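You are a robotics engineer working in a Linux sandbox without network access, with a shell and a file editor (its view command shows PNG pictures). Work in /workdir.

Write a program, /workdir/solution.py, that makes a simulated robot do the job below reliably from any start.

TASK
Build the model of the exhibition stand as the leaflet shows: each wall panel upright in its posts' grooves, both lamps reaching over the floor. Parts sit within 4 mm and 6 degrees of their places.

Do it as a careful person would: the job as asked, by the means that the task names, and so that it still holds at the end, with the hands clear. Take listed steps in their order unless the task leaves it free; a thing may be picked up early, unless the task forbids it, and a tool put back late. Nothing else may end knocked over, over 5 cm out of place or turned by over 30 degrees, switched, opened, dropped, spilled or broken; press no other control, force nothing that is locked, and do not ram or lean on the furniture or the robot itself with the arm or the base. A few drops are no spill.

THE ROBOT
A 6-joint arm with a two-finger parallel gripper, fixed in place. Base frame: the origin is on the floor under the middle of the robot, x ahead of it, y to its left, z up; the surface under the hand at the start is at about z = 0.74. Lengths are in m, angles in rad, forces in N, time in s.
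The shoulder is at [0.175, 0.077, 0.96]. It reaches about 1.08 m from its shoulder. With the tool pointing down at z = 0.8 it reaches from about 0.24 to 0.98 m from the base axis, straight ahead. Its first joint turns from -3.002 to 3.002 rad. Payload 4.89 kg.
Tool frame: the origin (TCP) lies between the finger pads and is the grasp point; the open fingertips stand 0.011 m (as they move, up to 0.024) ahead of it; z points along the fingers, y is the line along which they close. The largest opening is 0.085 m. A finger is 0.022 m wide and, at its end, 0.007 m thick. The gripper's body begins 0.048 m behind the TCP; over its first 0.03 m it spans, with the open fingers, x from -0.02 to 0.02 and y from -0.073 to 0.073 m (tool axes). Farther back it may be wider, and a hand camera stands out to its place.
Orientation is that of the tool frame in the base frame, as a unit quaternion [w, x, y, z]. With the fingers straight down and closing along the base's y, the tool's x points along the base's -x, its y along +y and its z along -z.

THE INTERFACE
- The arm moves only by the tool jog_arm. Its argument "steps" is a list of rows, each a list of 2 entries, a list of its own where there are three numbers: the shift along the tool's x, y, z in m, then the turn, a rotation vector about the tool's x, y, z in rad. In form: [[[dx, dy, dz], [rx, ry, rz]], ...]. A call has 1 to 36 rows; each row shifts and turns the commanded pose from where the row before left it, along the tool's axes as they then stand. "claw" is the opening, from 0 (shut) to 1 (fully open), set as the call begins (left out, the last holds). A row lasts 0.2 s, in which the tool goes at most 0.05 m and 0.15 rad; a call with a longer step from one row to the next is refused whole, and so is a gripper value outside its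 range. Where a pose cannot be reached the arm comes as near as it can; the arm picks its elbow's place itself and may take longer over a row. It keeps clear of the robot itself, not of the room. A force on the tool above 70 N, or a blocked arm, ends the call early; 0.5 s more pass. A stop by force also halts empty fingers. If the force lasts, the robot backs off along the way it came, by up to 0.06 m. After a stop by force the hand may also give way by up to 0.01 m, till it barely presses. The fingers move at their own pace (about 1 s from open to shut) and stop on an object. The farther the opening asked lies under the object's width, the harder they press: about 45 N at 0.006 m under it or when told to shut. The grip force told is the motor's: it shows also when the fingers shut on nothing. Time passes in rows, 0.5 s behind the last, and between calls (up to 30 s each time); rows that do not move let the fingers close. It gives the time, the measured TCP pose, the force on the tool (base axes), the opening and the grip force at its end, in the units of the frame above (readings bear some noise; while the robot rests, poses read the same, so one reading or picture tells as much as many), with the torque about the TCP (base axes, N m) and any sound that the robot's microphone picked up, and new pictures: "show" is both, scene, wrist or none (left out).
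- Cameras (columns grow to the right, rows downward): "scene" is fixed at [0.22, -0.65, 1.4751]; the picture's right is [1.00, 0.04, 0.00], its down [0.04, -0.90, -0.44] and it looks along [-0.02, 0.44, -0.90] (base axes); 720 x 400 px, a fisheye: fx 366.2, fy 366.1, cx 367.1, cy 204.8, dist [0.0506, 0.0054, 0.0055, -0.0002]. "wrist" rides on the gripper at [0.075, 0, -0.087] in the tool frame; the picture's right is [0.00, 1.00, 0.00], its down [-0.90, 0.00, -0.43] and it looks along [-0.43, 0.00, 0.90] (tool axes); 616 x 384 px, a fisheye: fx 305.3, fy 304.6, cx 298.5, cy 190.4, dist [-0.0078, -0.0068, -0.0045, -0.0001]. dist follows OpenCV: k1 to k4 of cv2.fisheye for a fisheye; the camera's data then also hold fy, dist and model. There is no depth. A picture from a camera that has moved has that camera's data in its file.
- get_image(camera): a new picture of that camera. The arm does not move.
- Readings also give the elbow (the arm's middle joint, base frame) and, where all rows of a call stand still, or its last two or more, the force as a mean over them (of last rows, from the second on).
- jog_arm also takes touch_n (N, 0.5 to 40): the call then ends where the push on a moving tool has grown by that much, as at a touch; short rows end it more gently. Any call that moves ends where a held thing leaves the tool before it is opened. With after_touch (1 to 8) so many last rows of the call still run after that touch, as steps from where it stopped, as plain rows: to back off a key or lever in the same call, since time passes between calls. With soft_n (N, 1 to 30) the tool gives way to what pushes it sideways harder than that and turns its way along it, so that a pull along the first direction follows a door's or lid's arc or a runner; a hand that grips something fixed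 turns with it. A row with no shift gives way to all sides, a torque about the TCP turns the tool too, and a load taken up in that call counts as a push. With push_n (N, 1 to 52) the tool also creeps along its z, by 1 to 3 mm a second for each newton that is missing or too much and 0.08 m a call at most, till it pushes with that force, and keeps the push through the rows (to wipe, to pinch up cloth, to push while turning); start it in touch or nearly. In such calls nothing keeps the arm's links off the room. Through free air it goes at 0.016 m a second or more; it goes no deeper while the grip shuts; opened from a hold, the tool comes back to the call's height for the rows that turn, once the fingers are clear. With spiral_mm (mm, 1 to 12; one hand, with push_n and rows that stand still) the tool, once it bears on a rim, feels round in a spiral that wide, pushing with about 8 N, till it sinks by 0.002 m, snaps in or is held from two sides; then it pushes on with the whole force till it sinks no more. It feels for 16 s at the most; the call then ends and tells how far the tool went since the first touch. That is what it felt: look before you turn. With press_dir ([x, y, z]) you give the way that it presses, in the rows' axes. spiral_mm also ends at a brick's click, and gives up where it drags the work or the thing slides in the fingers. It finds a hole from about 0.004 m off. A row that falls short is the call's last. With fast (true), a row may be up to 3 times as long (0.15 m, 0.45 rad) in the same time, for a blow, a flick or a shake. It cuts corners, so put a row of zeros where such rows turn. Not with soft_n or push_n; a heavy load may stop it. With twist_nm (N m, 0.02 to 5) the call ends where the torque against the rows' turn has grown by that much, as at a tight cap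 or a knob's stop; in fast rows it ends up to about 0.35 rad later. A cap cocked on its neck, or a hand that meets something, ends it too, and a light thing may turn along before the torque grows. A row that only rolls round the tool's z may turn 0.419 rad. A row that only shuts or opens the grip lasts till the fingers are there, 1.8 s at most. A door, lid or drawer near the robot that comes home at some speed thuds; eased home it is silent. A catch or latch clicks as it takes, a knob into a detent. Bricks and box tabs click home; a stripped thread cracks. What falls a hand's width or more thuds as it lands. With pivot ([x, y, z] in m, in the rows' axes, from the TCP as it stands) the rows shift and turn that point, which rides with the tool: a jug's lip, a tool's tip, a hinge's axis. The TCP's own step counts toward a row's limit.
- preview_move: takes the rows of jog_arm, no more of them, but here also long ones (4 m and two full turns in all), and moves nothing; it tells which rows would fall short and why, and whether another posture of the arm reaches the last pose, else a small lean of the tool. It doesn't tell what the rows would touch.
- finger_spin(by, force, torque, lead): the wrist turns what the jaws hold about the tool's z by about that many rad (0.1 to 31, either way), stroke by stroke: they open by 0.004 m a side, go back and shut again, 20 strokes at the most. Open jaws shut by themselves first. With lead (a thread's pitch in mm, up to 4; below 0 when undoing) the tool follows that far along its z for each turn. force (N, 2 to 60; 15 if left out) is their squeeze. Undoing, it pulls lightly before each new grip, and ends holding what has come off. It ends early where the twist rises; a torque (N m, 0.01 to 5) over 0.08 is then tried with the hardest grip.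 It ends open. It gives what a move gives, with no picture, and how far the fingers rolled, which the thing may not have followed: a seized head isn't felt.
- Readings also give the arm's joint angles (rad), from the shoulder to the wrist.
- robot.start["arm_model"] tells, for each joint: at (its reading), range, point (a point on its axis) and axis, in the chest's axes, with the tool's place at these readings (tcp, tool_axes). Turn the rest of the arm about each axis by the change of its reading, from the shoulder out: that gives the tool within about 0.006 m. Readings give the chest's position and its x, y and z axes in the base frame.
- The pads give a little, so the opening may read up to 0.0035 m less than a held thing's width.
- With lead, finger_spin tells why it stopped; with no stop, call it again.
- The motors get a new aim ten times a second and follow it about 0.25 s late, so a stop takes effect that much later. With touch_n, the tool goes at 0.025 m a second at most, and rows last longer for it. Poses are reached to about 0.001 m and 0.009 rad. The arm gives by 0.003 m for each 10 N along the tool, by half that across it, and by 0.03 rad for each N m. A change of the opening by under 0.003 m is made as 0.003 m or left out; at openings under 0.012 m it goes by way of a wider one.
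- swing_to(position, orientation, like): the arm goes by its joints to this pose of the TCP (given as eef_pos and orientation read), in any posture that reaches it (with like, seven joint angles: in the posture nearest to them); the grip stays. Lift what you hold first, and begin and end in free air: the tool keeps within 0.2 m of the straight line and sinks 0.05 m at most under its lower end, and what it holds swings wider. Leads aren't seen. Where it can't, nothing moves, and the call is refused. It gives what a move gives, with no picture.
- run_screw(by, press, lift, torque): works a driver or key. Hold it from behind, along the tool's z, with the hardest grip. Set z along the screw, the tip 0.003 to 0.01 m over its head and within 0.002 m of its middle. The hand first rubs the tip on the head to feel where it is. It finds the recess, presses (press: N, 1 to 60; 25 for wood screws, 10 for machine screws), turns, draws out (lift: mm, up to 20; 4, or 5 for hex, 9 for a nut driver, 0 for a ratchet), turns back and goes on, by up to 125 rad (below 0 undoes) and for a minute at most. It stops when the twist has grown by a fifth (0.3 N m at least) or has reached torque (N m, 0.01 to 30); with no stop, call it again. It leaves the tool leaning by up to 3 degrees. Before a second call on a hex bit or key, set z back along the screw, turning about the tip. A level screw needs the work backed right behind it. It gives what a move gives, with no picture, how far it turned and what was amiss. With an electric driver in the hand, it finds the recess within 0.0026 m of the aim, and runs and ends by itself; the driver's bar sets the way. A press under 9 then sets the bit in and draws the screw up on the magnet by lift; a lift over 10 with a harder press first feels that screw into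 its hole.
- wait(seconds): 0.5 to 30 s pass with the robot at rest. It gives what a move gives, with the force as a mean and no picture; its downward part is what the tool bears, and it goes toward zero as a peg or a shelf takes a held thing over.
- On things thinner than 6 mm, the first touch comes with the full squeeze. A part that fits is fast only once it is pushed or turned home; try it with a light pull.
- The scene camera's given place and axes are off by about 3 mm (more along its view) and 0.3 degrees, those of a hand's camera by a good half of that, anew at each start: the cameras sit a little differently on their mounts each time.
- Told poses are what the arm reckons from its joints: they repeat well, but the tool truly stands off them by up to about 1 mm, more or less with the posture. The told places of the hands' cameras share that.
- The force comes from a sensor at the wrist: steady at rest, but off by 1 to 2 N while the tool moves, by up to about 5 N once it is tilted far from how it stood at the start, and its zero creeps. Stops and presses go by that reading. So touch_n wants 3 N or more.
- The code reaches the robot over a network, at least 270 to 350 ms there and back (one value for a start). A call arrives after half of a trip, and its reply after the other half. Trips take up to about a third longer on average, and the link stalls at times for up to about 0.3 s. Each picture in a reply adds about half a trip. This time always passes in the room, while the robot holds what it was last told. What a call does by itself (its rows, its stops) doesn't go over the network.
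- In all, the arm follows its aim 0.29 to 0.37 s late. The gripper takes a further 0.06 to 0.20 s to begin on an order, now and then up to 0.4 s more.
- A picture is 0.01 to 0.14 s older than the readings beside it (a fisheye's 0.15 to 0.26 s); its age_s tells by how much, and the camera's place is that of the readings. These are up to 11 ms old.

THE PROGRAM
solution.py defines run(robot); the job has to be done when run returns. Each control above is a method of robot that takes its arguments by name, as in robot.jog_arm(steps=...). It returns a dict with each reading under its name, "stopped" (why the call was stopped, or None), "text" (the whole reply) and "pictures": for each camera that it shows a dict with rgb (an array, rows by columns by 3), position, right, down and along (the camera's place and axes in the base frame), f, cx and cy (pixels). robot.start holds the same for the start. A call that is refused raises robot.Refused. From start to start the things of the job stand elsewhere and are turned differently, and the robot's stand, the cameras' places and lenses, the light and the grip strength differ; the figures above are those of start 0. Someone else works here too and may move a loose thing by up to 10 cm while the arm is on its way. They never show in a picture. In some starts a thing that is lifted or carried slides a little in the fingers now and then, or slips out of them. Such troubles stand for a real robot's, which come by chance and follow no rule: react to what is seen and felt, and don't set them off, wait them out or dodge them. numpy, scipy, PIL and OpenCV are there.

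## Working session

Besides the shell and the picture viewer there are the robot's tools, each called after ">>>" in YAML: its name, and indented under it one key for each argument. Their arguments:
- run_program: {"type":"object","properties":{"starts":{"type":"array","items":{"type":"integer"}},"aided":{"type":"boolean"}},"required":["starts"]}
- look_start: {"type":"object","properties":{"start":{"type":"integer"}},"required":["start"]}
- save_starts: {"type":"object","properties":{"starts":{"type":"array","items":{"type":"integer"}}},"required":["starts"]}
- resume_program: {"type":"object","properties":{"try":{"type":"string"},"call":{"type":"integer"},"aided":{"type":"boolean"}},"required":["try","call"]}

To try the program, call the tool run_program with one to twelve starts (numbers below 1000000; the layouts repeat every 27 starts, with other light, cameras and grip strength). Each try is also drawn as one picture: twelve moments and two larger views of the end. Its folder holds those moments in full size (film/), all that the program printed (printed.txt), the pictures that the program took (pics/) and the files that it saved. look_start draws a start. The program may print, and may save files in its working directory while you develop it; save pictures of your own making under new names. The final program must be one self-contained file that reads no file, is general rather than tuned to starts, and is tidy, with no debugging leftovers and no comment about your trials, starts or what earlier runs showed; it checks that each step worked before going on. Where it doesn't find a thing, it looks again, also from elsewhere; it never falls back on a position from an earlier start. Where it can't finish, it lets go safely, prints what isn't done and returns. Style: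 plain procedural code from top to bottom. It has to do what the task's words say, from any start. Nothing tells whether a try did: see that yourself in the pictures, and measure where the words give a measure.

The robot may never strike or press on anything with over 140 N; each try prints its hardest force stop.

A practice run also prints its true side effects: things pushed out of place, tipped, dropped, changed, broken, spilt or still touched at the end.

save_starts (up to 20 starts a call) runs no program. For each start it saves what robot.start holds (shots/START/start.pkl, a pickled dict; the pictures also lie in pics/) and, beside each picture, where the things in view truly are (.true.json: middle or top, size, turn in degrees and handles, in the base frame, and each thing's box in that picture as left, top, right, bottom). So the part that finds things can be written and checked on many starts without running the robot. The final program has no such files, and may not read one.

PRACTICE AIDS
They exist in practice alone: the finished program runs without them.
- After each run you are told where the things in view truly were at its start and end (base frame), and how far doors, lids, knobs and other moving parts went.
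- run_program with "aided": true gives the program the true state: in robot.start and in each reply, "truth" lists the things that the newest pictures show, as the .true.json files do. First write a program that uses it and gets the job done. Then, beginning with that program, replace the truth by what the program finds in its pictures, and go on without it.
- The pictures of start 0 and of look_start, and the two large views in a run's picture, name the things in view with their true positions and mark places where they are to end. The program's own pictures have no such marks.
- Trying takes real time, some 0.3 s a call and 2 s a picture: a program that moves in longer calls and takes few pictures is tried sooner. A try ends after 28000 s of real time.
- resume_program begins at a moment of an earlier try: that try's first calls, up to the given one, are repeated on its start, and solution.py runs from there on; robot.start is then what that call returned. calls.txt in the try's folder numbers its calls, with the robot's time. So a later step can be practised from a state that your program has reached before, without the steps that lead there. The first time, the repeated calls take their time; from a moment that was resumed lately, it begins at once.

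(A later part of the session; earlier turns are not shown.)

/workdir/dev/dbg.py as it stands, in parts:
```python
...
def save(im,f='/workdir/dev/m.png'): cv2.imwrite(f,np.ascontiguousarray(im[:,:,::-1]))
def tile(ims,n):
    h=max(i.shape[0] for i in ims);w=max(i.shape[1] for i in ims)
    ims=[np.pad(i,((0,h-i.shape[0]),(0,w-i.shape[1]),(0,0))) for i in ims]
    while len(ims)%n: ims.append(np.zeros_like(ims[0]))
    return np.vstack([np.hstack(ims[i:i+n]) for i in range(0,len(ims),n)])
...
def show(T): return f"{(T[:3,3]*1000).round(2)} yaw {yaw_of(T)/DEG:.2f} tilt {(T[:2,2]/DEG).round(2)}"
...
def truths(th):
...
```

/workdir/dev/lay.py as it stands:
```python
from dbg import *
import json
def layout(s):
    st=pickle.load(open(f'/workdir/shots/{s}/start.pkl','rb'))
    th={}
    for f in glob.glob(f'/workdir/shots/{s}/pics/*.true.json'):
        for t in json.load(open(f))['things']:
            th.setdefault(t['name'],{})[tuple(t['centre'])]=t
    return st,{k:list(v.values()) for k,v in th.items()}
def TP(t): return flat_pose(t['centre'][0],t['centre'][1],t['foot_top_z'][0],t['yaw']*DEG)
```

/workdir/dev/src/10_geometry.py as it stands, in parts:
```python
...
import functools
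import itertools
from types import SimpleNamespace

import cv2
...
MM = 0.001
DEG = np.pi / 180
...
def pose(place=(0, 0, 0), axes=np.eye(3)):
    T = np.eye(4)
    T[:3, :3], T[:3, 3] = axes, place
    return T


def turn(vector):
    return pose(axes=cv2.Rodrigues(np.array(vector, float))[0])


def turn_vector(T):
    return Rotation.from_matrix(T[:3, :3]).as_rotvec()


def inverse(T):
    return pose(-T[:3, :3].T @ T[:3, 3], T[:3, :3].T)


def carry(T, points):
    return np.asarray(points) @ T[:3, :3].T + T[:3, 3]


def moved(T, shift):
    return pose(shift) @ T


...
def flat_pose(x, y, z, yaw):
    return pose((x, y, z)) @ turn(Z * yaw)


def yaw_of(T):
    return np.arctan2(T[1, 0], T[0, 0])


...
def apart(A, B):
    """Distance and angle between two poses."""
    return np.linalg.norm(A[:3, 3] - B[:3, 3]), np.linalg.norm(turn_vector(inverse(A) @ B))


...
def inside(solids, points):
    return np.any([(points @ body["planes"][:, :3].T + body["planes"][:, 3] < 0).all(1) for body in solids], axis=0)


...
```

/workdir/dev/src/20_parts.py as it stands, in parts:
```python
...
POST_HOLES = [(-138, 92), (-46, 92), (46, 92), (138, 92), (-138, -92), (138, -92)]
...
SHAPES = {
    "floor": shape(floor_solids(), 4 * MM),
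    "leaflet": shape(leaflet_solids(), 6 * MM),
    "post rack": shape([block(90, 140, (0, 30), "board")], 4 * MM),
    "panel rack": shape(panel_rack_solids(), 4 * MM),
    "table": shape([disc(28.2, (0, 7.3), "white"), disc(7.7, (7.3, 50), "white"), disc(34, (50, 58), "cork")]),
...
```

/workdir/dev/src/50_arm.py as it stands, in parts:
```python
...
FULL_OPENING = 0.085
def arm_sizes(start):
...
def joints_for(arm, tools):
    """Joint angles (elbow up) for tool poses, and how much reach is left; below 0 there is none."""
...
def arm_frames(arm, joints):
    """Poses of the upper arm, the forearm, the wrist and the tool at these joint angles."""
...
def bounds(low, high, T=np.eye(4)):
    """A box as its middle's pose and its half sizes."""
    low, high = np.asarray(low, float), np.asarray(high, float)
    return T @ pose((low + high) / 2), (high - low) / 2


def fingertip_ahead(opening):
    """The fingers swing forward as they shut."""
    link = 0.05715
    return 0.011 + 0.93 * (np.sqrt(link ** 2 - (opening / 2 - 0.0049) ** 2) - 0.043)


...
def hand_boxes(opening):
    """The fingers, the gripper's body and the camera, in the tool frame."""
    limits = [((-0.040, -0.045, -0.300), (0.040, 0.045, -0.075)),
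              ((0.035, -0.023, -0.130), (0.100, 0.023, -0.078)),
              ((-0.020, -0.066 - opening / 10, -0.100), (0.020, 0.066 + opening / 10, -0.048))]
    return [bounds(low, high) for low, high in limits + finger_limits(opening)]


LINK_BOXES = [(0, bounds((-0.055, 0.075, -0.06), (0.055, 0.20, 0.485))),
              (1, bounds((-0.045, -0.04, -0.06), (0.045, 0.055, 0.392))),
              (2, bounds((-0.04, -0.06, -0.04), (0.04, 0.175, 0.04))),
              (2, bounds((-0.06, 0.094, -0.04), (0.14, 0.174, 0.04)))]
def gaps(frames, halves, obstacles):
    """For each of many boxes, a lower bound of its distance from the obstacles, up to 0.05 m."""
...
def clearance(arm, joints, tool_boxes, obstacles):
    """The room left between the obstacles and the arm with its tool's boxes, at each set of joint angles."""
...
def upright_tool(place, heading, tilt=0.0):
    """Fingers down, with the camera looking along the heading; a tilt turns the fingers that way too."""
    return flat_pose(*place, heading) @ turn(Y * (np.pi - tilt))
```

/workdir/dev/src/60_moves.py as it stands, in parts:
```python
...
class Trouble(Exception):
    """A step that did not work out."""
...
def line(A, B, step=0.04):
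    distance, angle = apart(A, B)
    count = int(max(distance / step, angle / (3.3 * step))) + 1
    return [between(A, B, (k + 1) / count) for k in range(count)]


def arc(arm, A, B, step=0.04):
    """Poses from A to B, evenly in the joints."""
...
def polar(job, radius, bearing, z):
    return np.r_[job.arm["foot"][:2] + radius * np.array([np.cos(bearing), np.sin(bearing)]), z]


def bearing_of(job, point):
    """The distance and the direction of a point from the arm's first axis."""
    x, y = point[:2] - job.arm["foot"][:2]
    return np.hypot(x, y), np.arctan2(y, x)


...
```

```bash
cd /workdir; cut -c1-700 runs/014_start0/printed.txt
```

```text
0 [0. 0. 0.] [ 0.1 -0.4  0.3] [-0.  0.  0.] [ 0.33  0.07 -0.07]
x [0.25 0.   0.  ] [-0.1 -0.1  0.4] [0. 0. 0.] [0.21 0.1  0.03]
x [0.5 0.  0. ] [1.  0.1 0.1] [0. 0. 0.] [0.21 0.1  0.03]
x [0.75 0.   0.  ] [1.  0.1 0.1] [0. 0. 0.] [0.21 0.1  0.03]
x [1. 0. 0.] [1.  0.1 0. ] [0. 0. 0.] [0.21 0.1  0.03]
x [1.25 0.   0.  ] [1.  0.1 0. ] [0. 0. 0.] [0.21 0.1  0.03]
x [1.5 0.  0. ] [1.  0.1 0. ] [0. 0. 0.] [0.21 0.1  0.03]
x [1.75 0.   0.  ] [ 1.8 -0.1  0.2] [0. 0. 0.] [0.21 0.1  0.03]
x [2. 0. 0.] [1.8 0.  0.2] [0. 0. 0.] [0.21 0.1  0.03]
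x [2.25 0.   0.  ] [1.8 0.  0.2] [0. 0. 0.] [0.21 0.1  0.03]
x [2.5 0.  0. ] [1.8 0.  0.2] [0. 0. 0.] [0.21 0.1  0.03]
x [2.75 0.   0.  ] [ 3.  -1.   0.2] [0. 0. 0.] [0.21 0.1  0.03]
x [3. 0. 0.] [ 2.8 -0.9  0.3] [0. 0. 0.] [0.21 0.1  0.03]
z [ 3.   0.  -0.5] [ 2.8 -0.9  0.3] [0. 0. 0.] [0.21 0.1  0.03]
z [ 3.  0. -1.] [ 2.7 -0.7 -0.9] [0. 0. 0.] [0.21 0.1  0.03]
z [ 3.   0.  -1.5] [ 2.7 -0.7 -0.9] [0. 0. 0.] [0.21 0.1  0.03]
z [ 3.  0. -2.] [ 2.7 -0.7 -1.8] [0. 0. 0.] [0.21 0.1  0.03]
z [ 3.   0.  -2.5] [ 2.7 -0.7 -1.7] [0. 0. 0.] [0.21 0.1  0.03]
z [ 3.  0. -3.] [ 2.6 -0.7 -2.7] [0. 0. 0.] [0.21 0.1  0.03]
z [ 3.   0.  -3.5] [ 2.6 -0.7 -2.7] [0. 0. 0.] [0.21 0.1  0.03]
z [ 3.  0. -4.] [ 2.7 -0.7 -3.7] [0. 0. 0.] [0.21 0.1  0.03]
rz [0. 0. 0.] [-0.7 -0.7  0.5] [-0.    0.    0.15] [0.21 0.1  0.03]
rz [0. 0. 0.] [-0.7 -0.7  0.5] [0.  0.  0.3] [0.21 0.1  0.03]
rz [0. 0. 0.] [-0.7 -0.7  0.5] [0.   0.   0.45] [0.14 0.02 0.5 ]
rz [0. 0. 0.] [-0.7 -0.7  0.5] [ 0.  -0.   0.6] [0.14 0.02 0.5 ]
rz [0. 0. 0.] [-0.7 -0.7  0.5] [0.   0.   0.75] [0.14 0.02 0.5 ]
rz [0. 0. 0.] [-0.7 -0.7  0.5] [0.  0.  0.9] [0.21 0.01 0.98]
rz [0. 0. 0.] [-0.7 -0.7  0.5] [-0.    0.    1.05] [0.21 0.01 0.98]
rz [0. 0. 0.] [-0.7 -0.7  0.5] [0.  0.  1.2] [0.21 0.01 0.98]
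rz [0. 0. 0.] [-0.7 -0.7  0.5] [0.   0.   1.35] [0.17 0.03 1.45]
rz [0. 0. 0.] [-0.7 -0.7  0.5] [ 0.  -0.   1.5] [0.17 0.03 1.45]
rx [0. 0. 0.] [-0.7 -0.7  0.5] [ 0.15 -0.    0.  ] [ 0.22  0.09 -0.11]
rx [0. 0. 0.] [-0.7 -0.7  0.5] [0.3 0.  0. ] [ 0.22  0.09 -0.11]
rx [0. 0. 0.] [-0.7 -0.7  0.5] [ 0.45 -0.   -0.  ] [ 0.22  0.09 -0.11]
rx [0. 0. 0.] [-0.7 -0.8  0.6] [ 0.6 -0.   0. ] [ 0.7   0.06 -0.18]
rx [0. 0. 0.] [-0.7 -0.8  0.6] [ 0.75 -0.    0.  ] [ 0.7   0.06 -0.18]
rx [0. 0. 0.] [-0.7 -0.8  0.6] [0.9 0.  0. ] [ 0.7   0.06 -0.18]
rx [0. 0. 0.] [-0.7 -0.8  0.6] [ 1.05 -0.    0.  ] [ 0.7   0.06 -0.18]
rx [0. 0. 0.] [-0.7 -0.9  0.6] [ 1.2  0.  -0. ] [ 1.28  0.01 -0.09]
rx [0. 0. 0.] [-0.7 -0.9  0.6] [ 1.35 -0.   -0.  ] [ 1.2   0.14 -0.14]
rx [0. 0. 0.] [-0.7 -0.9  0.6] [ 1.5 -0.  -0. ] [ 1.2   0.14 -0.14]
same [0. 0. 0.] [-0.7 -0.9  0.6] [ 1.5 -0.  -0. ] [ 1.2   0.14 -0.14]
same [0. 0. 0.] [-0.7 -0.9  0.6] [ 1.5 -0.  -0. ] [ 1.2   0.14 -0.14]
same [0. 0. 0.] [-0.7 -0.9  0.6] [ 1.5 -0.  -0. ] [ 1.2   0.14 -0.14]
same [0. 0. 0.] [-0.7 -0.9  0.6] [ 1.5 -0.  -0. ] [ 1.2   0.14 -0.14]
back [0. 0. 0.] [-0.8 -0.5  0.2] [0. 0. 0.] [0.07 0.03 0.02]
back [0. 0. 0.] [-0.8 -0.6  0.2] [0. 0. 0.] [-0.03  0.05 -0.13]
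back [0. 0. 0.] [-0.7 -0.6  0.9] [0. 0. 0.] [-0.03  0.05 -0.13]
{'stopped': None, 'text': 'every row is in reach', 'every row is in reach': '', 'truth': [{'name': 'model floor', 'centre': [0.42, -0.409, 0.754], 'size': [0.32, 0.23, 0.028], 'yaw': -149.0, 'tilt': 0, 'foot_top_z': [0.74, 0.768]}, {'name': 'grooved post', 'centre': [0.237, -0.562, 0.821], 'size': [0.016, 0.016, 0.154], 'yaw': -135.0, 'tilt': 0, 'foot_top_z': [0.744, 0.898]}, {'name': 'grooved post', 'centre': [0.202, -0.597, 0.821], 'size': [0.016, 0.016, 0.154], 'yaw': -135.0, 'tilt': 0, 'foot_top_z': [0.744, 0.898]}, {'name': 'grooved post', 'centre': [0.272, -0.597, 0.821], 'size': [0.016, 0.016, 0.154], 'yaw': -135.0, 'tilt': 0, 'foot_top_z': [0.744, 0.898]}, {'name': 'grooved post', 'c
{'stopped': None, 'text': "would fall short: row 1 (row 1: the arm would meet the robot's body; short by 0.16 m and 0.297 rad; no clear posture reaches the last pose from here; it does with the tool turned by [0.175, 0.489, 0.0] rad about the base axes)", 'would fall short': "row 1 (row 1: the arm would meet the robot's body; short by 0.16 m and 0.297 rad; no clear posture reaches the last pose from here; it does with the tool turned by [0.175, 0.489, 0.0] rad about the base axes)", 'truth': [{'name': 'model floor', 'centre': [0.42, -0.409, 0.754], 'size': [0.32, 0.23, 0.028], 'yaw': -149.0, 'tilt': 0, 'foot_top_z': [0.74, 0.768]}, {'name': 'grooved post', 'centre': [0.237, -0.562, 0.821], '
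```

```bash
cd /workdir/dev; python3 - <<'E'
p='src/10_geometry.py'; s=open(p).read()
s=s.replace("import itertools\n","import itertools\nfrom dataclasses import dataclass\n")
open(p,'w').write(s)
p='src/20_parts.py'; s=open(p).read()
s+='''

def handling(widths, grips, depth, turns):
    return SimpleNamespace(widths=widths, grips=grips, depth=depth * MM, turns=turns)


# A part's widths across its y and its x, where the jaws can take it so; its grips, each as the x and z
# of the point to hold and how far the fingertips pass it; how deep it goes in; in how many turns it fits.
PANEL_GRIPS = [(0, 104, 22), (0, 90, 22), (-20, 90, 22), (20, 90, 22)]
PARTS = {
    "table": handling((34, 34), [(0, 54, 18), (0, 54, 9)], 6, 12),
    "tower": handling((27.6, 27.6), [(0, 64, 20), (0, 64, 9)], 6, 4),
    "plinth": handling((21.7, 21.7), [(0, 38, 18), (0, 40, 9)], 6, 4),
    "counter": handling((28.2, 64.4), [(0, 51, 16), (0, 51, 9)], 6, 2),
    "post": handling((15.4, 15.4), [(0, 142, 21), (0, 130, 21), (0, 110, 21)], 22, 4),
    "teal panel": handling((3, None), PANEL_GRIPS, 132, 2),
    "white panel": handling((3, None), PANEL_GRIPS, 132, 2),
    "orange panel": handling((3, None), PANEL_GRIPS, 132, 2),
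    "purple panel": handling((3, None), PANEL_GRIPS, 132, 2),
    "lamp": handling((None, 22.3), [(0, 14, 9), (0, 17, 7)], 11, 1),
    "beam": handling((9.8, None), [(0, 13, 9), (0, 16, 7), (-40, 15, 9), (40, 15, 9)], 11, 2),
}


def seat(x, y, z, yaw=0):
    return flat_pose(x * MM, y * MM, z * MM, yaw * DEG)


# The leaflet's steps, with the parts' seats in the floor's frame.
STEPS = [
    [("table", seat(-45, -35, 22)), ("tower", seat(85, 35, 22)),
     ("plinth", seat(-90, 35, 22)), ("counter", seat(70, -45, 22))],
    [("post", seat(x, y, 6)) for x, y in POST_HOLES],
    [("teal panel", seat(-92, 92, 28)), ("white panel", seat(0, 92, 28)), ("orange panel", seat(92, 92, 28))],
    [("purple panel", seat(-138, 0, 28, 90))],
    [("lamp", seat(-46, 92, 149)), ("lamp", seat(46, 92, 149))],
    [("beam", seat(0, -92, 149))],
]
'''
open(p,'w').write(s)
E
cat > src/65_world.py <<'E'


# ---------------------------------------------------------------- what stands where

@dataclass(eq=False)
class Thing:
    kind: str
    pose: np.ndarray
    seat: np.ndarray = None


def outline_boxes(kind, T):
    """Boxes round a thing of this kind and pose."""
    form = SHAPES[kind]
    if kind == "leaflet":
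        slope = form["high"] - form["low"]
        slanted = T @ turn(X * np.arctan2(slope[2], slope[1]))
        return [bounds((-0.215, 0, -0.05), (0.215, np.hypot(*slope[1:]) + 0.01, 0.006), slanted)]
    if kind in ("lamp", "beam"):
        return [bounds(body["corners"].min(0), body["corners"].max(0), T) for body in form["solids"]]
    return [bounds(form["low"], form["high"], T)]


def scenery(job, *without):
    """The things that can hide something from the camera."""
    return [(SHAPES[thing.kind]["solids"], thing.pose) for thing in job.things if thing not in without]


def obstacles_but(job, *without):
    bench = bounds((-3, -3, job.level - 0.5), (3, 3, job.level))
    return [bench] + [b for thing in job.things if thing not in without for b in outline_boxes(thing.kind, thing.pose)]


def laden_boxes(opening, kind=None, hold=None):
    return hand_boxes(opening) + (outline_boxes(kind, hold) if kind else [])


def set_floor(job, T):
    """Notes where the floor is, and with it all that is built on it."""
    job.floor.pose = flat_pose(T[0, 3], T[1, 3], job.level, yaw_of(T))
    for thing in job.things:
        if thing.seat is not None:
            thing.pose = job.floor.pose @ thing.seat
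E
cat > src/70_routes.py <<'E'


# ---------------------------------------------------------------- ways through the room

def room(job, poses, boxes, obstacles):
    """The clearance at each of the tool's poses; below 0 also where it is out of reach."""
    joints, reach = joints_for(job.arm, poses)
    return np.where(reach > 0, clearance(job.arm, joints, boxes, obstacles), -1.0)


def exits(job, T, boxes, obstacles):
    """Chains of poses from T into free air: straight up, and from there also toward the robot."""
    column = [moved(T, Z * height) for height in np.arange(0, 0.255, 0.01)]
    free = room(job, column, boxes, obstacles)
    top = max(np.logical_and.accumulate(free >= min(free[0] - MM, 4 * MM)).sum() - 1, 0)
    chains = [[T, column[k]] for k in (0, 4, 8, 13, 19) if k < top] + [[T, column[top]]]
    radius, bearing = bearing_of(job, T[:3, 3])
    for inner, height in ((radius - 0.12, max(T[2, 3] + 0.05, 1.06)), (0.55, 1.2)):
        chains.append([T, column[top], pose(polar(job, np.clip(inner, 0.42, 0.8), bearing, height), T[:3, :3])])
    return [chain for chain in chains if joints_for(job.arm, chain[-1])[1][0] > 0]


def arc_is_clear(job, A, B, boxes, obstacles):
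    """Whether the arm keeps its distance between two poses, or gains it where an end has less."""
    ends = joints_for(job.arm, [A, B])[0]
    length = np.abs(ends[1] - ends[0]) @ (0.8, 0.8, 0.5, 0.35, 0.35, 0.12)
    shares = np.linspace(0, 1, int(length / 0.012) + 2)
    free = clearance(job.arm, ends[0] + np.outer(shares, ends[1] - ends[0]), boxes, obstacles)
    wanted = np.minimum(free[0] + 0.08 * length * shares, free[-1] + 0.08 * length * (1 - shares)) - MM
    return (free >= np.clip(wanted, 3 * MM, 20 * MM)).all()


def route(job, A, B, boxes, obstacles):
    """Two chains of poses, up from A and up from B, whose ends a clear arc joins; None without a way."""
    def cost(pair):
        corners = pair[0] + pair[1][::-1]
        lowest = [min((T @ frame)[2, 3] - np.abs((T @ frame)[2, :3]) @ half for frame, half in boxes)
                  for T in (pair[0][-1], pair[1][-1])]
        too_low = np.maximum(job.level + 0.19 - np.array(lowest), 0).sum()
        length = sum(apart(P, Q)[0] for P, Q in zip(corners, corners[1:]))
        return length + too_low * min(30 * apart(A, B)[0], 4)

    ups, downs = ([chain for chain in exits(job, T, boxes, obstacles)
                   if len(chain) < 3 or arc_is_clear(job, *chain[1:], boxes, obstacles)] for T in (A, B))
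    pairs = sorted(itertools.product(ups, downs), key=cost)
    return next((pair for pair in pairs if arc_is_clear(job, pair[0][-1], pair[1][-1], boxes, obstacles)), None)


def way_to(job, goal):
    """The rows of a clear way from here to the goal, with a rest at each corner."""
    if job.held:
        boxes = laden_boxes(job.width, job.held.kind, job.hold)
    else:
        boxes = hand_boxes(job.width) + hand_boxes(job.claw)[2:]
    found = route(job, job.aim, goal, boxes, obstacles_but(job, job.held))
    if found is None:
        raise Trouble("there is no clear way")
    corners = found[0] + found[1][::-1]
    rows = []
    for k, (A, B) in enumerate(zip(corners, corners[1:])):
        if max(apart(A, B)) > 1e-6:
            rows += (line(A, B, 0.03) if k in (0, len(corners) - 2) else arc(job.arm, A, B)) + [B] * 2
    return rows[:-2]


def robot_allows(job, poses):
    """Whether the robot's own body leaves room for the arm on the way through these poses."""
    stations = [job.aim] + poses
    steps = [inverse(A) @ B for A, B in zip(stations, stations[1:])]
    rows = [[step[:3, 3].tolist(), turn_vector(step).tolist()] for step in steps]
    try:
        return "robot's body" not in job.robot.preview_move(steps=rows)["text"]
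    except job.robot.Refused:
        return True
E
cat > src/80_grasps.py <<'E'


# ---------------------------------------------------------------- choosing a grasp

BACK_OFF = 0.055
HOVER = 0.009


@functools.lru_cache(maxsize=None)
def grasps_of(kind):
    """Ways to hold a part, as tool poses in the part's frame, the handiest first."""
    how, found = PARTS[kind], []
    headings = max(how.turns, 4)
    for k, tilt, (rank, (x, z, bite)) in itertools.product(range(headings), (0, 10, 20, 30, 45, 60, -15, -30, -45),
                                                           enumerate(how.grips)):
        width = how.widths[k % 2]
        if width is None:
            continue
        tool = upright_tool((x * MM, 0, z * MM), 2 * np.pi * k / headings, tilt * DEG)
        tool = tool @ pose(Z * (bite * MM - fingertip_ahead(width * MM)))
        frames, halves = map(np.array, zip(*hand_boxes(width * MM)[:3]))
        if gaps(tool @ frames, halves, outline_boxes(kind, np.eye(4))).min() > 4 * MM:
            penalty = (tilt / 25 if tilt >= 0 else 0.5 - tilt / 15) + 0.5 * min(rank, 2) + (width > 60)
            found += [SimpleNamespace(tool=tool, width=width * MM, penalty=penalty + extra,
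                                      opening=min(width * MM + 2 * gap, FULL_OPENING))
                      for gap, extra in ((9 * MM, 0), (4 * MM, 0.8))]
    return sorted(found, key=lambda grasp: grasp.penalty)


def strain(job, poses, boxes, obstacles):
    """Nothing where the poses leave room and reach to spare, and infinite where they leave none."""
    joints, reach = joints_for(job.arm, poses)
    gap = clearance(job.arm, joints, boxes, obstacles).min() if reach.min() > 0 else -1
    if gap < 1.5 * MM or np.ptp(joints[:, 5]) > 1:
        return np.inf
    return 3 * max(1 - gap / (7 * MM), 0) + 2 * max(1 - reach.min() / 0.04, 0)


def backed_off(tool, distance=BACK_OFF):
    return tool @ pose(-Z * distance)


def way_out(job, part):
    """The shift that takes a part out of its rack or seat, or off the bench."""
    if part.pose[2, 2] < 0.98:
        return Z * 0.02
    in_rack = any(thing.kind.endswith("rack") and inside(SHAPES[thing.kind]["solids"], carry(
        inverse(thing.pose), [part.pose[:3, 3] + Z * 0.005]))[0] for thing in job.things)
    return part.pose[:3, 2] * (0.015 + (PARTS[part.kind].depth if part.seat is not None else 0.026 * in_rack))


def hand_strain(job, grasp, tool, shift, obstacles):
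    """The strain of coming to this tool pose with the hand open, and of leaving by the shift with it shut."""
    coming = [backed_off(tool, d) for d in np.linspace(0, BACK_OFF, 4)]
    leaving = [moved(tool, shift * share) for share in np.linspace(0, 1, 4)]
    first = strain(job, leaving, hand_boxes(grasp.width), obstacles)
    return first if first == np.inf else max(first, strain(job, coming, hand_boxes(grasp.opening), obstacles))


def ranked_plans(job, parts, goal, depth):
    """Plans to bring one of the parts to the goal, which lies so deep, from the easiest on."""
    kind, waiting = parts[0].kind, []
    count = PARTS[kind].turns
    spins = [turn(Z * 2 * np.pi * k / count) for k in range(count)]
    around = {part: (obstacles_but(job, part), way_out(job, part)) for part in parts}
    at_goal, strains = obstacles_but(job, *parts), {}
    for grasp in grasps_of(kind):
        while waiting and waiting[0].cost <= grasp.penalty + 0.3:
            yield waiting.pop(0)
        for part, (obstacles, shift) in around.items():
            taking = hand_strain(job, grasp, part.pose @ grasp.tool, shift, obstacles)
            for spin in spins if taking < np.inf else []:
                tool = goal @ spin @ grasp.tool
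                key = (tool.round(5) + 0.0).tobytes(), grasp.opening
                if key not in strains:
                    strains[key] = hand_strain(job, grasp, tool, Z * (depth + HOVER), at_goal)
                rolls = joints_for(job.arm, [part.pose @ grasp.tool, tool])[0][:, 5]
                cost = grasp.penalty + taking + strains[key] + 0.1 * np.abs(rolls).sum()
                if cost < np.inf:
                    waiting.append(SimpleNamespace(part=part, grasp=grasp, spin=spin, cost=cost))
        waiting.sort(key=lambda plan: plan.cost)
    yield from waiting


def choose_plan(job, parts, goal, depth):
    """The easiest plan for which there is a clear way, or None."""
    for plan in itertools.islice(ranked_plans(job, parts, goal, depth), 25):
        part, grasp = plan.part, plan.grasp
        take = part.pose @ grasp.tool
        over = moved(goal @ plan.spin @ grasp.tool, Z * (depth + HOVER))
        boxes = laden_boxes(grasp.width, part.kind, inverse(grasp.tool))
        if (route(job, job.aim, backed_off(take), hand_boxes(grasp.opening), obstacles_but(job))
                and route(job, moved(take, way_out(job, part)), over, boxes, obstacles_but(job, part))
                and robot_allows(job, arc(job.arm, job.aim, backed_off(take), 0.15) + [take])):
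            return plan
    return None
E
cat > t14.py <<'E'
from lay import *
import time
def world(s):
    st,th=layout(s)
    job=SimpleNamespace(arm=arm_sizes(st),level=0.74,held=None,things=[])
    job.aim=upright_tool((0.5,0,1.15),0)
    L=truths(th)
    for k,T in L: job.things.append(Thing(k,T))
    job.floor=[t for t in job.things if t.kind=='floor'][0]
    P=[T for k,T in L if k=='post']
    c=np.mean([T[:3,3] for T in P],0); B=flat_pose(c[0],c[1],0.74,yaw_of(P[0]))
    job.things+=[Thing('post rack',B),Thing('panel rack',B@pose((-.5755,-.0645,0)))]
    Fb=inverse(B)@job.floor.pose
    job.things.append(Thing('leaflet',B@pose((-.28,max(.16,Fb[1,3]+.17),0))))
    job.aim=upright_tool(polar(job,0.5,bearing_of(job,job.floor.pose[:3,3])[1],1.15),bearing_of(job,job.floor.pose[:3,3])[1])
    return job,len(P)
import dbg
dbg.robot_allows=lambda *a:True
if __name__=='__main__':
  for s in (map(int,sys.argv[1:]) if len(sys.argv)>1 else range(27)):
    job,n=world(s); t=time.time(); o=[]
    for step in STEPS:
        for kind,S in sorted(step,key=lambda p:-bearing_of(job,(job.floor.pose@p[1])[:3,3])[0]):
            parts=[t_ for t_ in job.things if t_.kind==kind and t_.seat is None]
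            if not parts: o.append(kind[:3]+'?'); continue
            p=choose_plan(job,parts,job.floor.pose@S,PARTS[kind].depth)
            part=p.part if p else parts[0]
            o.append(kind[:3]+(f'{p.cost:.1f}' if p else '-NONE'))
            part.seat=S; part.pose=job.floor.pose@S
    print(s,n,' '.join(o),round(time.time()-t),flush=True)
E
(python3 t14.py 0 1 2 3 4 5 6 7 8 9 10 11 12 13 > /tmp/a.txt 2>&1 &  python3 t14.py 14 15 16 17 18 19 20 21 22 23 24 25 26 > /tmp/b.txt 2>&1; wait); cat /tmp/a.txt /tmp/b.txt
```

```text
0 6 pli0.2 tow0.1 tab0.2 cou0.2 pos1.8 pos0.1 pos1.8 pos0.1 pos0.1 pos0.1 tea0.3 whi0.3 ora0.3 pur0.2 lam? lam? bea0.7 2
1 6 pli0.1 tow0.1 tab0.2 cou0.2 pos1.8 pos0.0 pos1.8 pos0.1 pos0.1 pos0.1 tea0.3 whi0.3 ora0.3 pur1.1 lam? lam? bea0.8 2
2 6 pli0.1 tow0.2 tab0.2 cou0.2 pos3.3 pos0.6 pos2.6 pos0.4 pos1.7 pos0.4 tea-NONE whi5.8 ora3.0 pur2.9 lam? lam? bea0.8 3
3 6 pli0.2 tow0.2 tab0.2 cou0.3 pos2.7 pos0.5 pos1.8 pos0.1 pos0.1 pos0.1 tea2.1 whi1.5 ora0.9 pur1.1 lam? lam? bea0.8 2
4 6 pli-NONE tow0.2 tab0.2 cou0.3 pos2.0 pos0.3 pos1.8 pos0.1 pos0.1 pos0.1 tea1.3 whi0.7 ora0.7 pur0.5 lam? lam? bea0.8 2
5 6 pli0.2 tow0.1 tab0.1 cou0.3 pos3.3 pos0.4 pos2.6 pos0.4 pos1.4 pos0.4 tea-NONE whi3.0 ora2.5 pur4.9 lam? lam? bea0.8 3
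6 6 pli0.0 tow-NONE tab0.2 cou0.2 pos3.1 pos0.5 pos0.5 pos0.5 pos1.8 pos0.7 tea-NONE whi-NONE ora-NONE pur2.0 lam? lam? bea0.8 2
7 6 pli0.3 tow0.3 tab0.0 cou0.2 pos1.8 pos0.0 pos1.7 pos0.1 pos0.1 pos0.1 tea0.3 whi0.3 ora0.3 pur0.9 lam? lam? bea0.8 2
8 6 pli-NONE tow0.3 tab0.2 cou0.3 pos1.8 pos0.0 pos1.8 pos0.1 pos0.1 pos0.1 tea0.3 whi0.3 ora0.3 pur0.2 lam? lam? bea0.8 2
9 6 cou0.3 tab0.2 pli1.6 tow0.0 pos2.6 pos0.5 pos0.2 pos0.0 pos0.1 pos0.1 tea0.6 ora0.3 whi0.2 pur1.6 lam? lam? bea2.0 2
10 6 tow0.2 pli0.6 cou0.2 tab0.0 pos1.8 pos0.1 pos1.8 pos0.1 pos0.1 pos0.1 ora0.3 whi0.3 tea0.3 pur0.2 lam? lam? bea0.7 2
11 6 pli0.2 tow0.2 tab0.3 cou3.3 pos1.8 pos0.3 pos1.8 pos0.1 pos0.1 pos0.1 tea0.6 whi0.3 ora0.3 pur0.6 lam? lam? bea1.3 2
12 6 cou0.2 tab0.6 pli0.3 tow0.1 pos1.8 pos0.3 pos1.8 pos0.2 pos0.1 pos0.1 tea0.3 whi0.2 ora0.3 pur0.6 lam? lam? bea0.8 2
13 6 cou0.6 tab0.0 tow0.2 pli0.3 pos3.7 pos0.3 pos1.8 pos0.1 pos1.4 pos0.4 ora0.3 whi0.2 tea1.4 pur3.7 lam? lam? bea2.8 3
14 6 pli0.2 tow-NONE tab0.1 cou0.2 pos1.8 pos0.3 pos1.8 pos0.1 pos0.1 pos0.1 tea0.4 whi0.3 ora0.3 pur0.6 lam? lam? bea0.8 2
15 6 pli0.0 tow0.4 tab1.6 cou0.3 pos1.8 pos0.0 pos1.7 pos0.1 pos0.1 pos0.1 tea0.3 whi0.3 ora0.3 pur0.5 lam? lam? bea0.8 2
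16 6 cou2.5 tab0.2 tow0.1 pli0.2 pos2.0 pos0.0 pos1.8 pos0.2 pos0.0 pos0.1 ora0.2 whi0.2 tea0.6 pur0.9 lam? lam? bea0.8 2
17 6 pli0.3 tow0.1 tab0.1 cou? pos3.3 pos0.7 pos2.6 pos0.4 pos1.3 pos0.4 tea-NONE whi-NONE ora-NONE pur-NONE lam2.8 lam? bea0.8 3
18 6 pli0.2 tow2.4 tab0.0 cou0.3 pos2.7 pos0.4 pos1.8 pos0.1 pos0.1 pos0.1 tea2.1 whi1.5 ora1.2 pur2.9 lam? lam? bea0.8 3
19 6 pli0.6 tow0.5 tab0.1 cou0.3 pos1.8 pos0.1 pos1.8 pos0.1 pos0.1 pos0.1 tea0.5 ora0.3 whi0.3 pur0.2 lam? lam? bea0.8 2
20 6 cou0.2 tab0.0 tow1.0 pli0.0 pos2.2 pos0.0 pos1.8 pos0.1 pos0.0 pos0.1 ora0.2 whi0.3 tea0.3 pur0.5 lam? lam? bea0.8 2
21 6 tab0.5 cou0.2 pli0.1 tow1.0 pos2.7 pos0.3 pos1.8 pos0.2 pos0.1 pos0.1 tea0.3 whi0.2 ora0.3 pur0.6 lam? lam? bea1.3 3
22 6 tow-NONE pli0.2 cou0.2 tab0.0 pos2.6 pos0.4 pos0.2 pos0.1 pos0.4 pos0.6 ora1.9 whi1.5 tea1.4 pur0.2 lam? lam? bea0.8 2
23 6 cou0.3 tab0.2 tow0.3 pli0.6 pos1.7 pos0.0 pos1.8 pos0.1 pos0.0 pos0.2 ora0.2 whi0.2 tea0.2 pur0.6 lam? lam? bea0.8 2
24 6 pli-NONE tow0.2 tab0.1 cou1.4 pos2.6 pos0.1 pos1.7 pos0.1 pos0.1 pos0.1 tea1.3 whi0.7 ora0.3 pur1.0 lam? lam? bea0.8 2
25 6 tab0.0 cou2.1 pli0.3 tow0.1 pos1.8 pos0.1 pos1.9 pos0.2 pos0.1 pos0.1 tea0.3 whi0.3 ora0.2 pur0.2 lam? lam? bea0.7 2
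26 6 pli0.2 tow1.5 tab0.2 cou0.2 pos2.6 pos0.0 pos1.7 pos0.1 pos0.1 pos0.1 tea1.1 whi0.3 ora0.3 pur2.5 lam? lam? bea0.8 2
```

```bash
cd /workdir/dev; cat > t15.py <<'E'
from t14 import *
import matplotlib
E
cat > t15.py <<'E'
from t14 import *
def draw(job,B,sz=(640,420),sc=520):
    im=np.full((sz[1],sz[0],3),255,np.uint8)
    def px(P): q=carry(inverse(B),P); return np.c_[sz[0]*0.63+q[:,0]*sc,sz[1]*0.45-q[:,1]*sc].astype(np.int32)
    for t in job.things:
        for T,h in outline_boxes(t.kind,t.pose):
            c=carry(T,np.array(list(itertools.product((-1,1),repeat=3)))*h)
            cv2.polylines(im,[cv2.convexHull(px(c))],True,(0,0,0),1)
        if t.kind in ('tower','plinth','table','counter','lamp'): cv2.putText(im,t.kind[:3],tuple(px(t.pose[None,:3,3])[0].tolist()),0,0.45,(255,0,0))
    for r in (0.8,0.9,1.0): cv2.polylines(im,[px(np.array([polar(job,r,b,0.74) for b in np.linspace(-3.14,3.14,200)]))],False,(0,150,0),1)
    return im
if __name__=='__main__':
  ims=[]
  for s,kind in ((4,'plinth'),(6,'tower'),(8,'plinth'),(14,'tower'),(22,'tower'),(24,'plinth')):
    job,n=world(s); B=[t for t in job.things if t.kind=='post rack'][0].pose
    part=[t for t in job.things if t.kind==kind][0]
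    S=dict(STEPS[0])[kind]
    print(s,kind,show(inverse(B)@part.pose),bearing_of(job,part.pose[:3,3]),len(list(ranked_plans(job,[part],job.floor.pose@S,.006))))
    ims.append(draw(job,B))
  save(tile(ims,2))
E
python3 t15.py
```

```text
4 plinth [-95.93 216.61   0.  ] yaw -51.00 tilt [0. 0.] (np.float64(0.9960988906730095), np.float64(0.6679991190004774)) 0
6 tower [105.59  93.81   0.  ] yaw -5.00 tilt [0. 0.] (np.float64(0.9700814398801783), np.float64(0.4512001191319451)) 0
8 plinth [-14.85 222.74   0.  ] yaw 98.00 tilt [0. 0.] (np.float64(0.9568829604502318), np.float64(0.6303329736422697)) 0
14 tower [-22.63 119.74   0.  ] yaw 148.00 tilt [0. 0.] (np.float64(0.9122686007969363), np.float64(0.5761454517426928)) 0
22 tower [-42.66 171.36   0.  ] yaw -102.00 tilt [0. 0.] (np.float64(0.969264153881696), np.float64(0.5565214530671242)) 0
24 plinth [-25.22 279.31   0.  ] yaw -40.00 tilt [0. 0.] (np.float64(1.0026709330582992), np.float64(0.7480126267838845)) 0
```

View /workdir/dev/m.png

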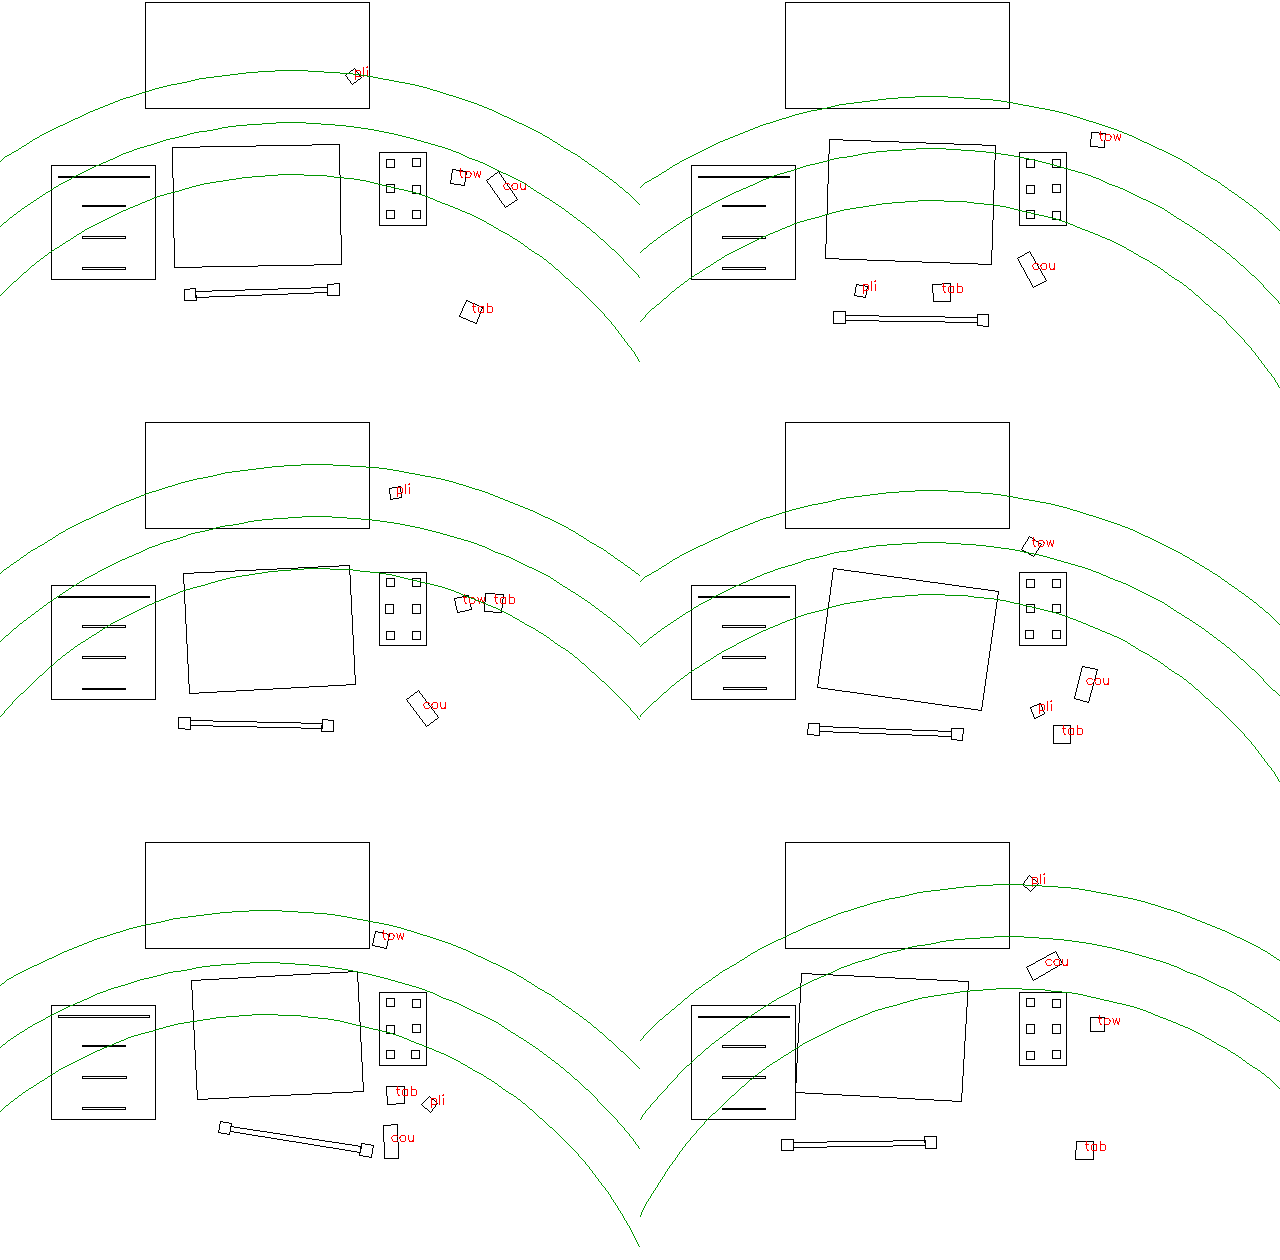

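```bash
cd /workdir/dev; cat > t16.py <<'E'
from t14 import *
for s,kind in ((4,'plinth'),(6,'tower'),(8,'plinth'),(14,'tower'),(22,'tower'),(24,'plinth')):
    job,n=world(s); job.things=[t for t in job.things if t.kind!='leaflet']
    part=[t for t in job.things if t.kind==kind][0]
    S=dict(STEPS[0])[kind]; r,b=bearing_of(job,part.pose[:3,3])
    print(s,kind,round(r,3),len(list(ranked_plans(job,[part],job.floor.pose@S,.006))))
    ob=obstacles_but(job,part); x,z,bite=PARTS[kind].grips[1]; w=PARTS[kind].widths[0]*MM
    for k in range(4):
        rel=((yaw_of(part.pose)+k*np.pi/2-b)/DEG+180)%360-180
        if abs(rel)>100: continue
        o=[]
        for tilt in (0,10,15,20,25,30,35,40,45,50,60):
            T=part.pose@upright_tool((0,0,z*MM),k*np.pi/2,tilt*DEG)@pose(Z*(bite*MM-fingertip_ahead(w)))
            J,re=joints_for(job.arm,[T,moved(T,Z*.015),backed_off(T)])
            fr=arm_frames(job.arm,J); bx=LINK_BOXES+[(3,q) for q in hand_boxes(w+.008)]
            g=[gaps(fr[l]@F,np.tile(h,(3,1)),ob).min() for l,(F,h) in bx]
            o.append(f'{tilt}:{re.min()*1e3:.0f}/{min(g)*1e3:.0f}b{np.argmin(g)}')
        print('   ',round(rel),' '.join(o))
E
python3 t16.py
```

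```text
4 plinth 0.996 44
    -44 0:-1000/25b7 10:-1000/27b7 15:-1000/27b7 20:-1000/28b7 25:-1000/28b7 30:7/12b2 35:16/-0b2 40:23/6b2 45:28/15b2 50:30/21b5 60:27/-8b3
    46 0:-1000/18b5 10:-1000/17b5 15:-1000/15b5 20:-1000/20b5 25:-1000/16b5 30:8/9b5 35:19/-2b5 40:28/-11b5 45:35/-23b3 50:40/-36b3 60:42/-55b2
6 tower 0.97 0
    -76 0:-1000/-7b5 10:-1000/-17b5 15:-1000/-13b5 20:-1000/-17b4 25:-1000/-25b4 30:-1000/-25b4 35:-1000/-23b4 40:-1000/-25b6 45:-1000/-31b6 50:-1000/-36b6 60:-1000/-39b6
    14 0:-1000/-21b6 10:-1000/0b6 15:11/-0b6 20:31/-1b6 25:49/-1b6 30:66/-1b6 35:81/-1b6 40:94/-6b6 45:103/-6b6 50:110/-6b6 60:115/-10b6
8 plinth 0.957 42
    17 0:-1000/24b5 10:5/30b7 15:26/27b5 20:45/13b5 25:63/2b5 30:79/-14b5 35:93/-16b5 40:105/-30b3 45:114/-47b3 50:120/-62b2 60:123/-54b2
    -73 0:-1000/28b7 10:-1000/28b7 15:-1000/28b7 20:-1000/28b7 25:-1000/27b7 30:-1000/27b7 35:-1000/26b2 40:-1000/9b2 45:-0/-9b2 50:-0/-4b2 60:-1000/-0b5
14 tower 0.912 0
    70 0:-1000/1b5 10:15/-12b6 15:23/-20b6 20:31/-20b6 25:38/-20b6 30:44/-21b4 35:49/-21b4 40:53/-27b12 45:56/-28b6 50:59/-34b6 60:62/-43b6
    -20 0:-1000/2b5 10:47/-7b4 15:67/-16b4 20:86/-20b4 25:103/-20b4 30:119/-24b6 35:133/-32b6 40:144/-39b6 45:152/-41b6 50:158/-36b6 60:161/-27b6
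22 tower 0.969 16
    -89 0:-1000/14b4 10:-1000/19b4 15:-1000/21b7 20:-1000/24b7 25:-1000/26b7 30:-1000/28b8 35:-1000/27b8 40:-1000/27b8 45:-1000/27b7 50:-1000/18b5 60:-1000/6b5
    1 0:-1000/18b5 10:-1000/11b5 15:14/10b5 20:34/10b5 25:53/10b5 30:70/5b4 35:85/-7b4 40:98/-12b4 45:108/-12b6 50:115/-24b6 60:120/-32b6
    91 0:-1000/14b4 10:-1000/5b6 15:-1000/-2b6 20:-1000/-10b6 25:-1000/-18b6 30:-1000/-20b6 35:-1000/-24b6 40:-1000/-28b6 45:-1000/-31b6 50:-1000/-35b6 60:-1000/-40b6
24 plinth 1.003 20
    -38 0:-1000/22b9 10:-1000/27b7 15:-1000/27b7 20:-1000/28b7 25:-1000/27b2 30:10/8b2 35:20/-11b2 40:28/-27b2 45:34/-42b2 50:37/-61b2 60:35/-57b2
    52 0:-1000/25b7 10:-1000/26b7 15:-1000/26b7 20:-1000/27b7 25:-1000/27b7 30:-1000/27b7 35:1/13b3 40:9/-6b3 45:15/-4b3 50:20/8b3 60:23/-15b3
```

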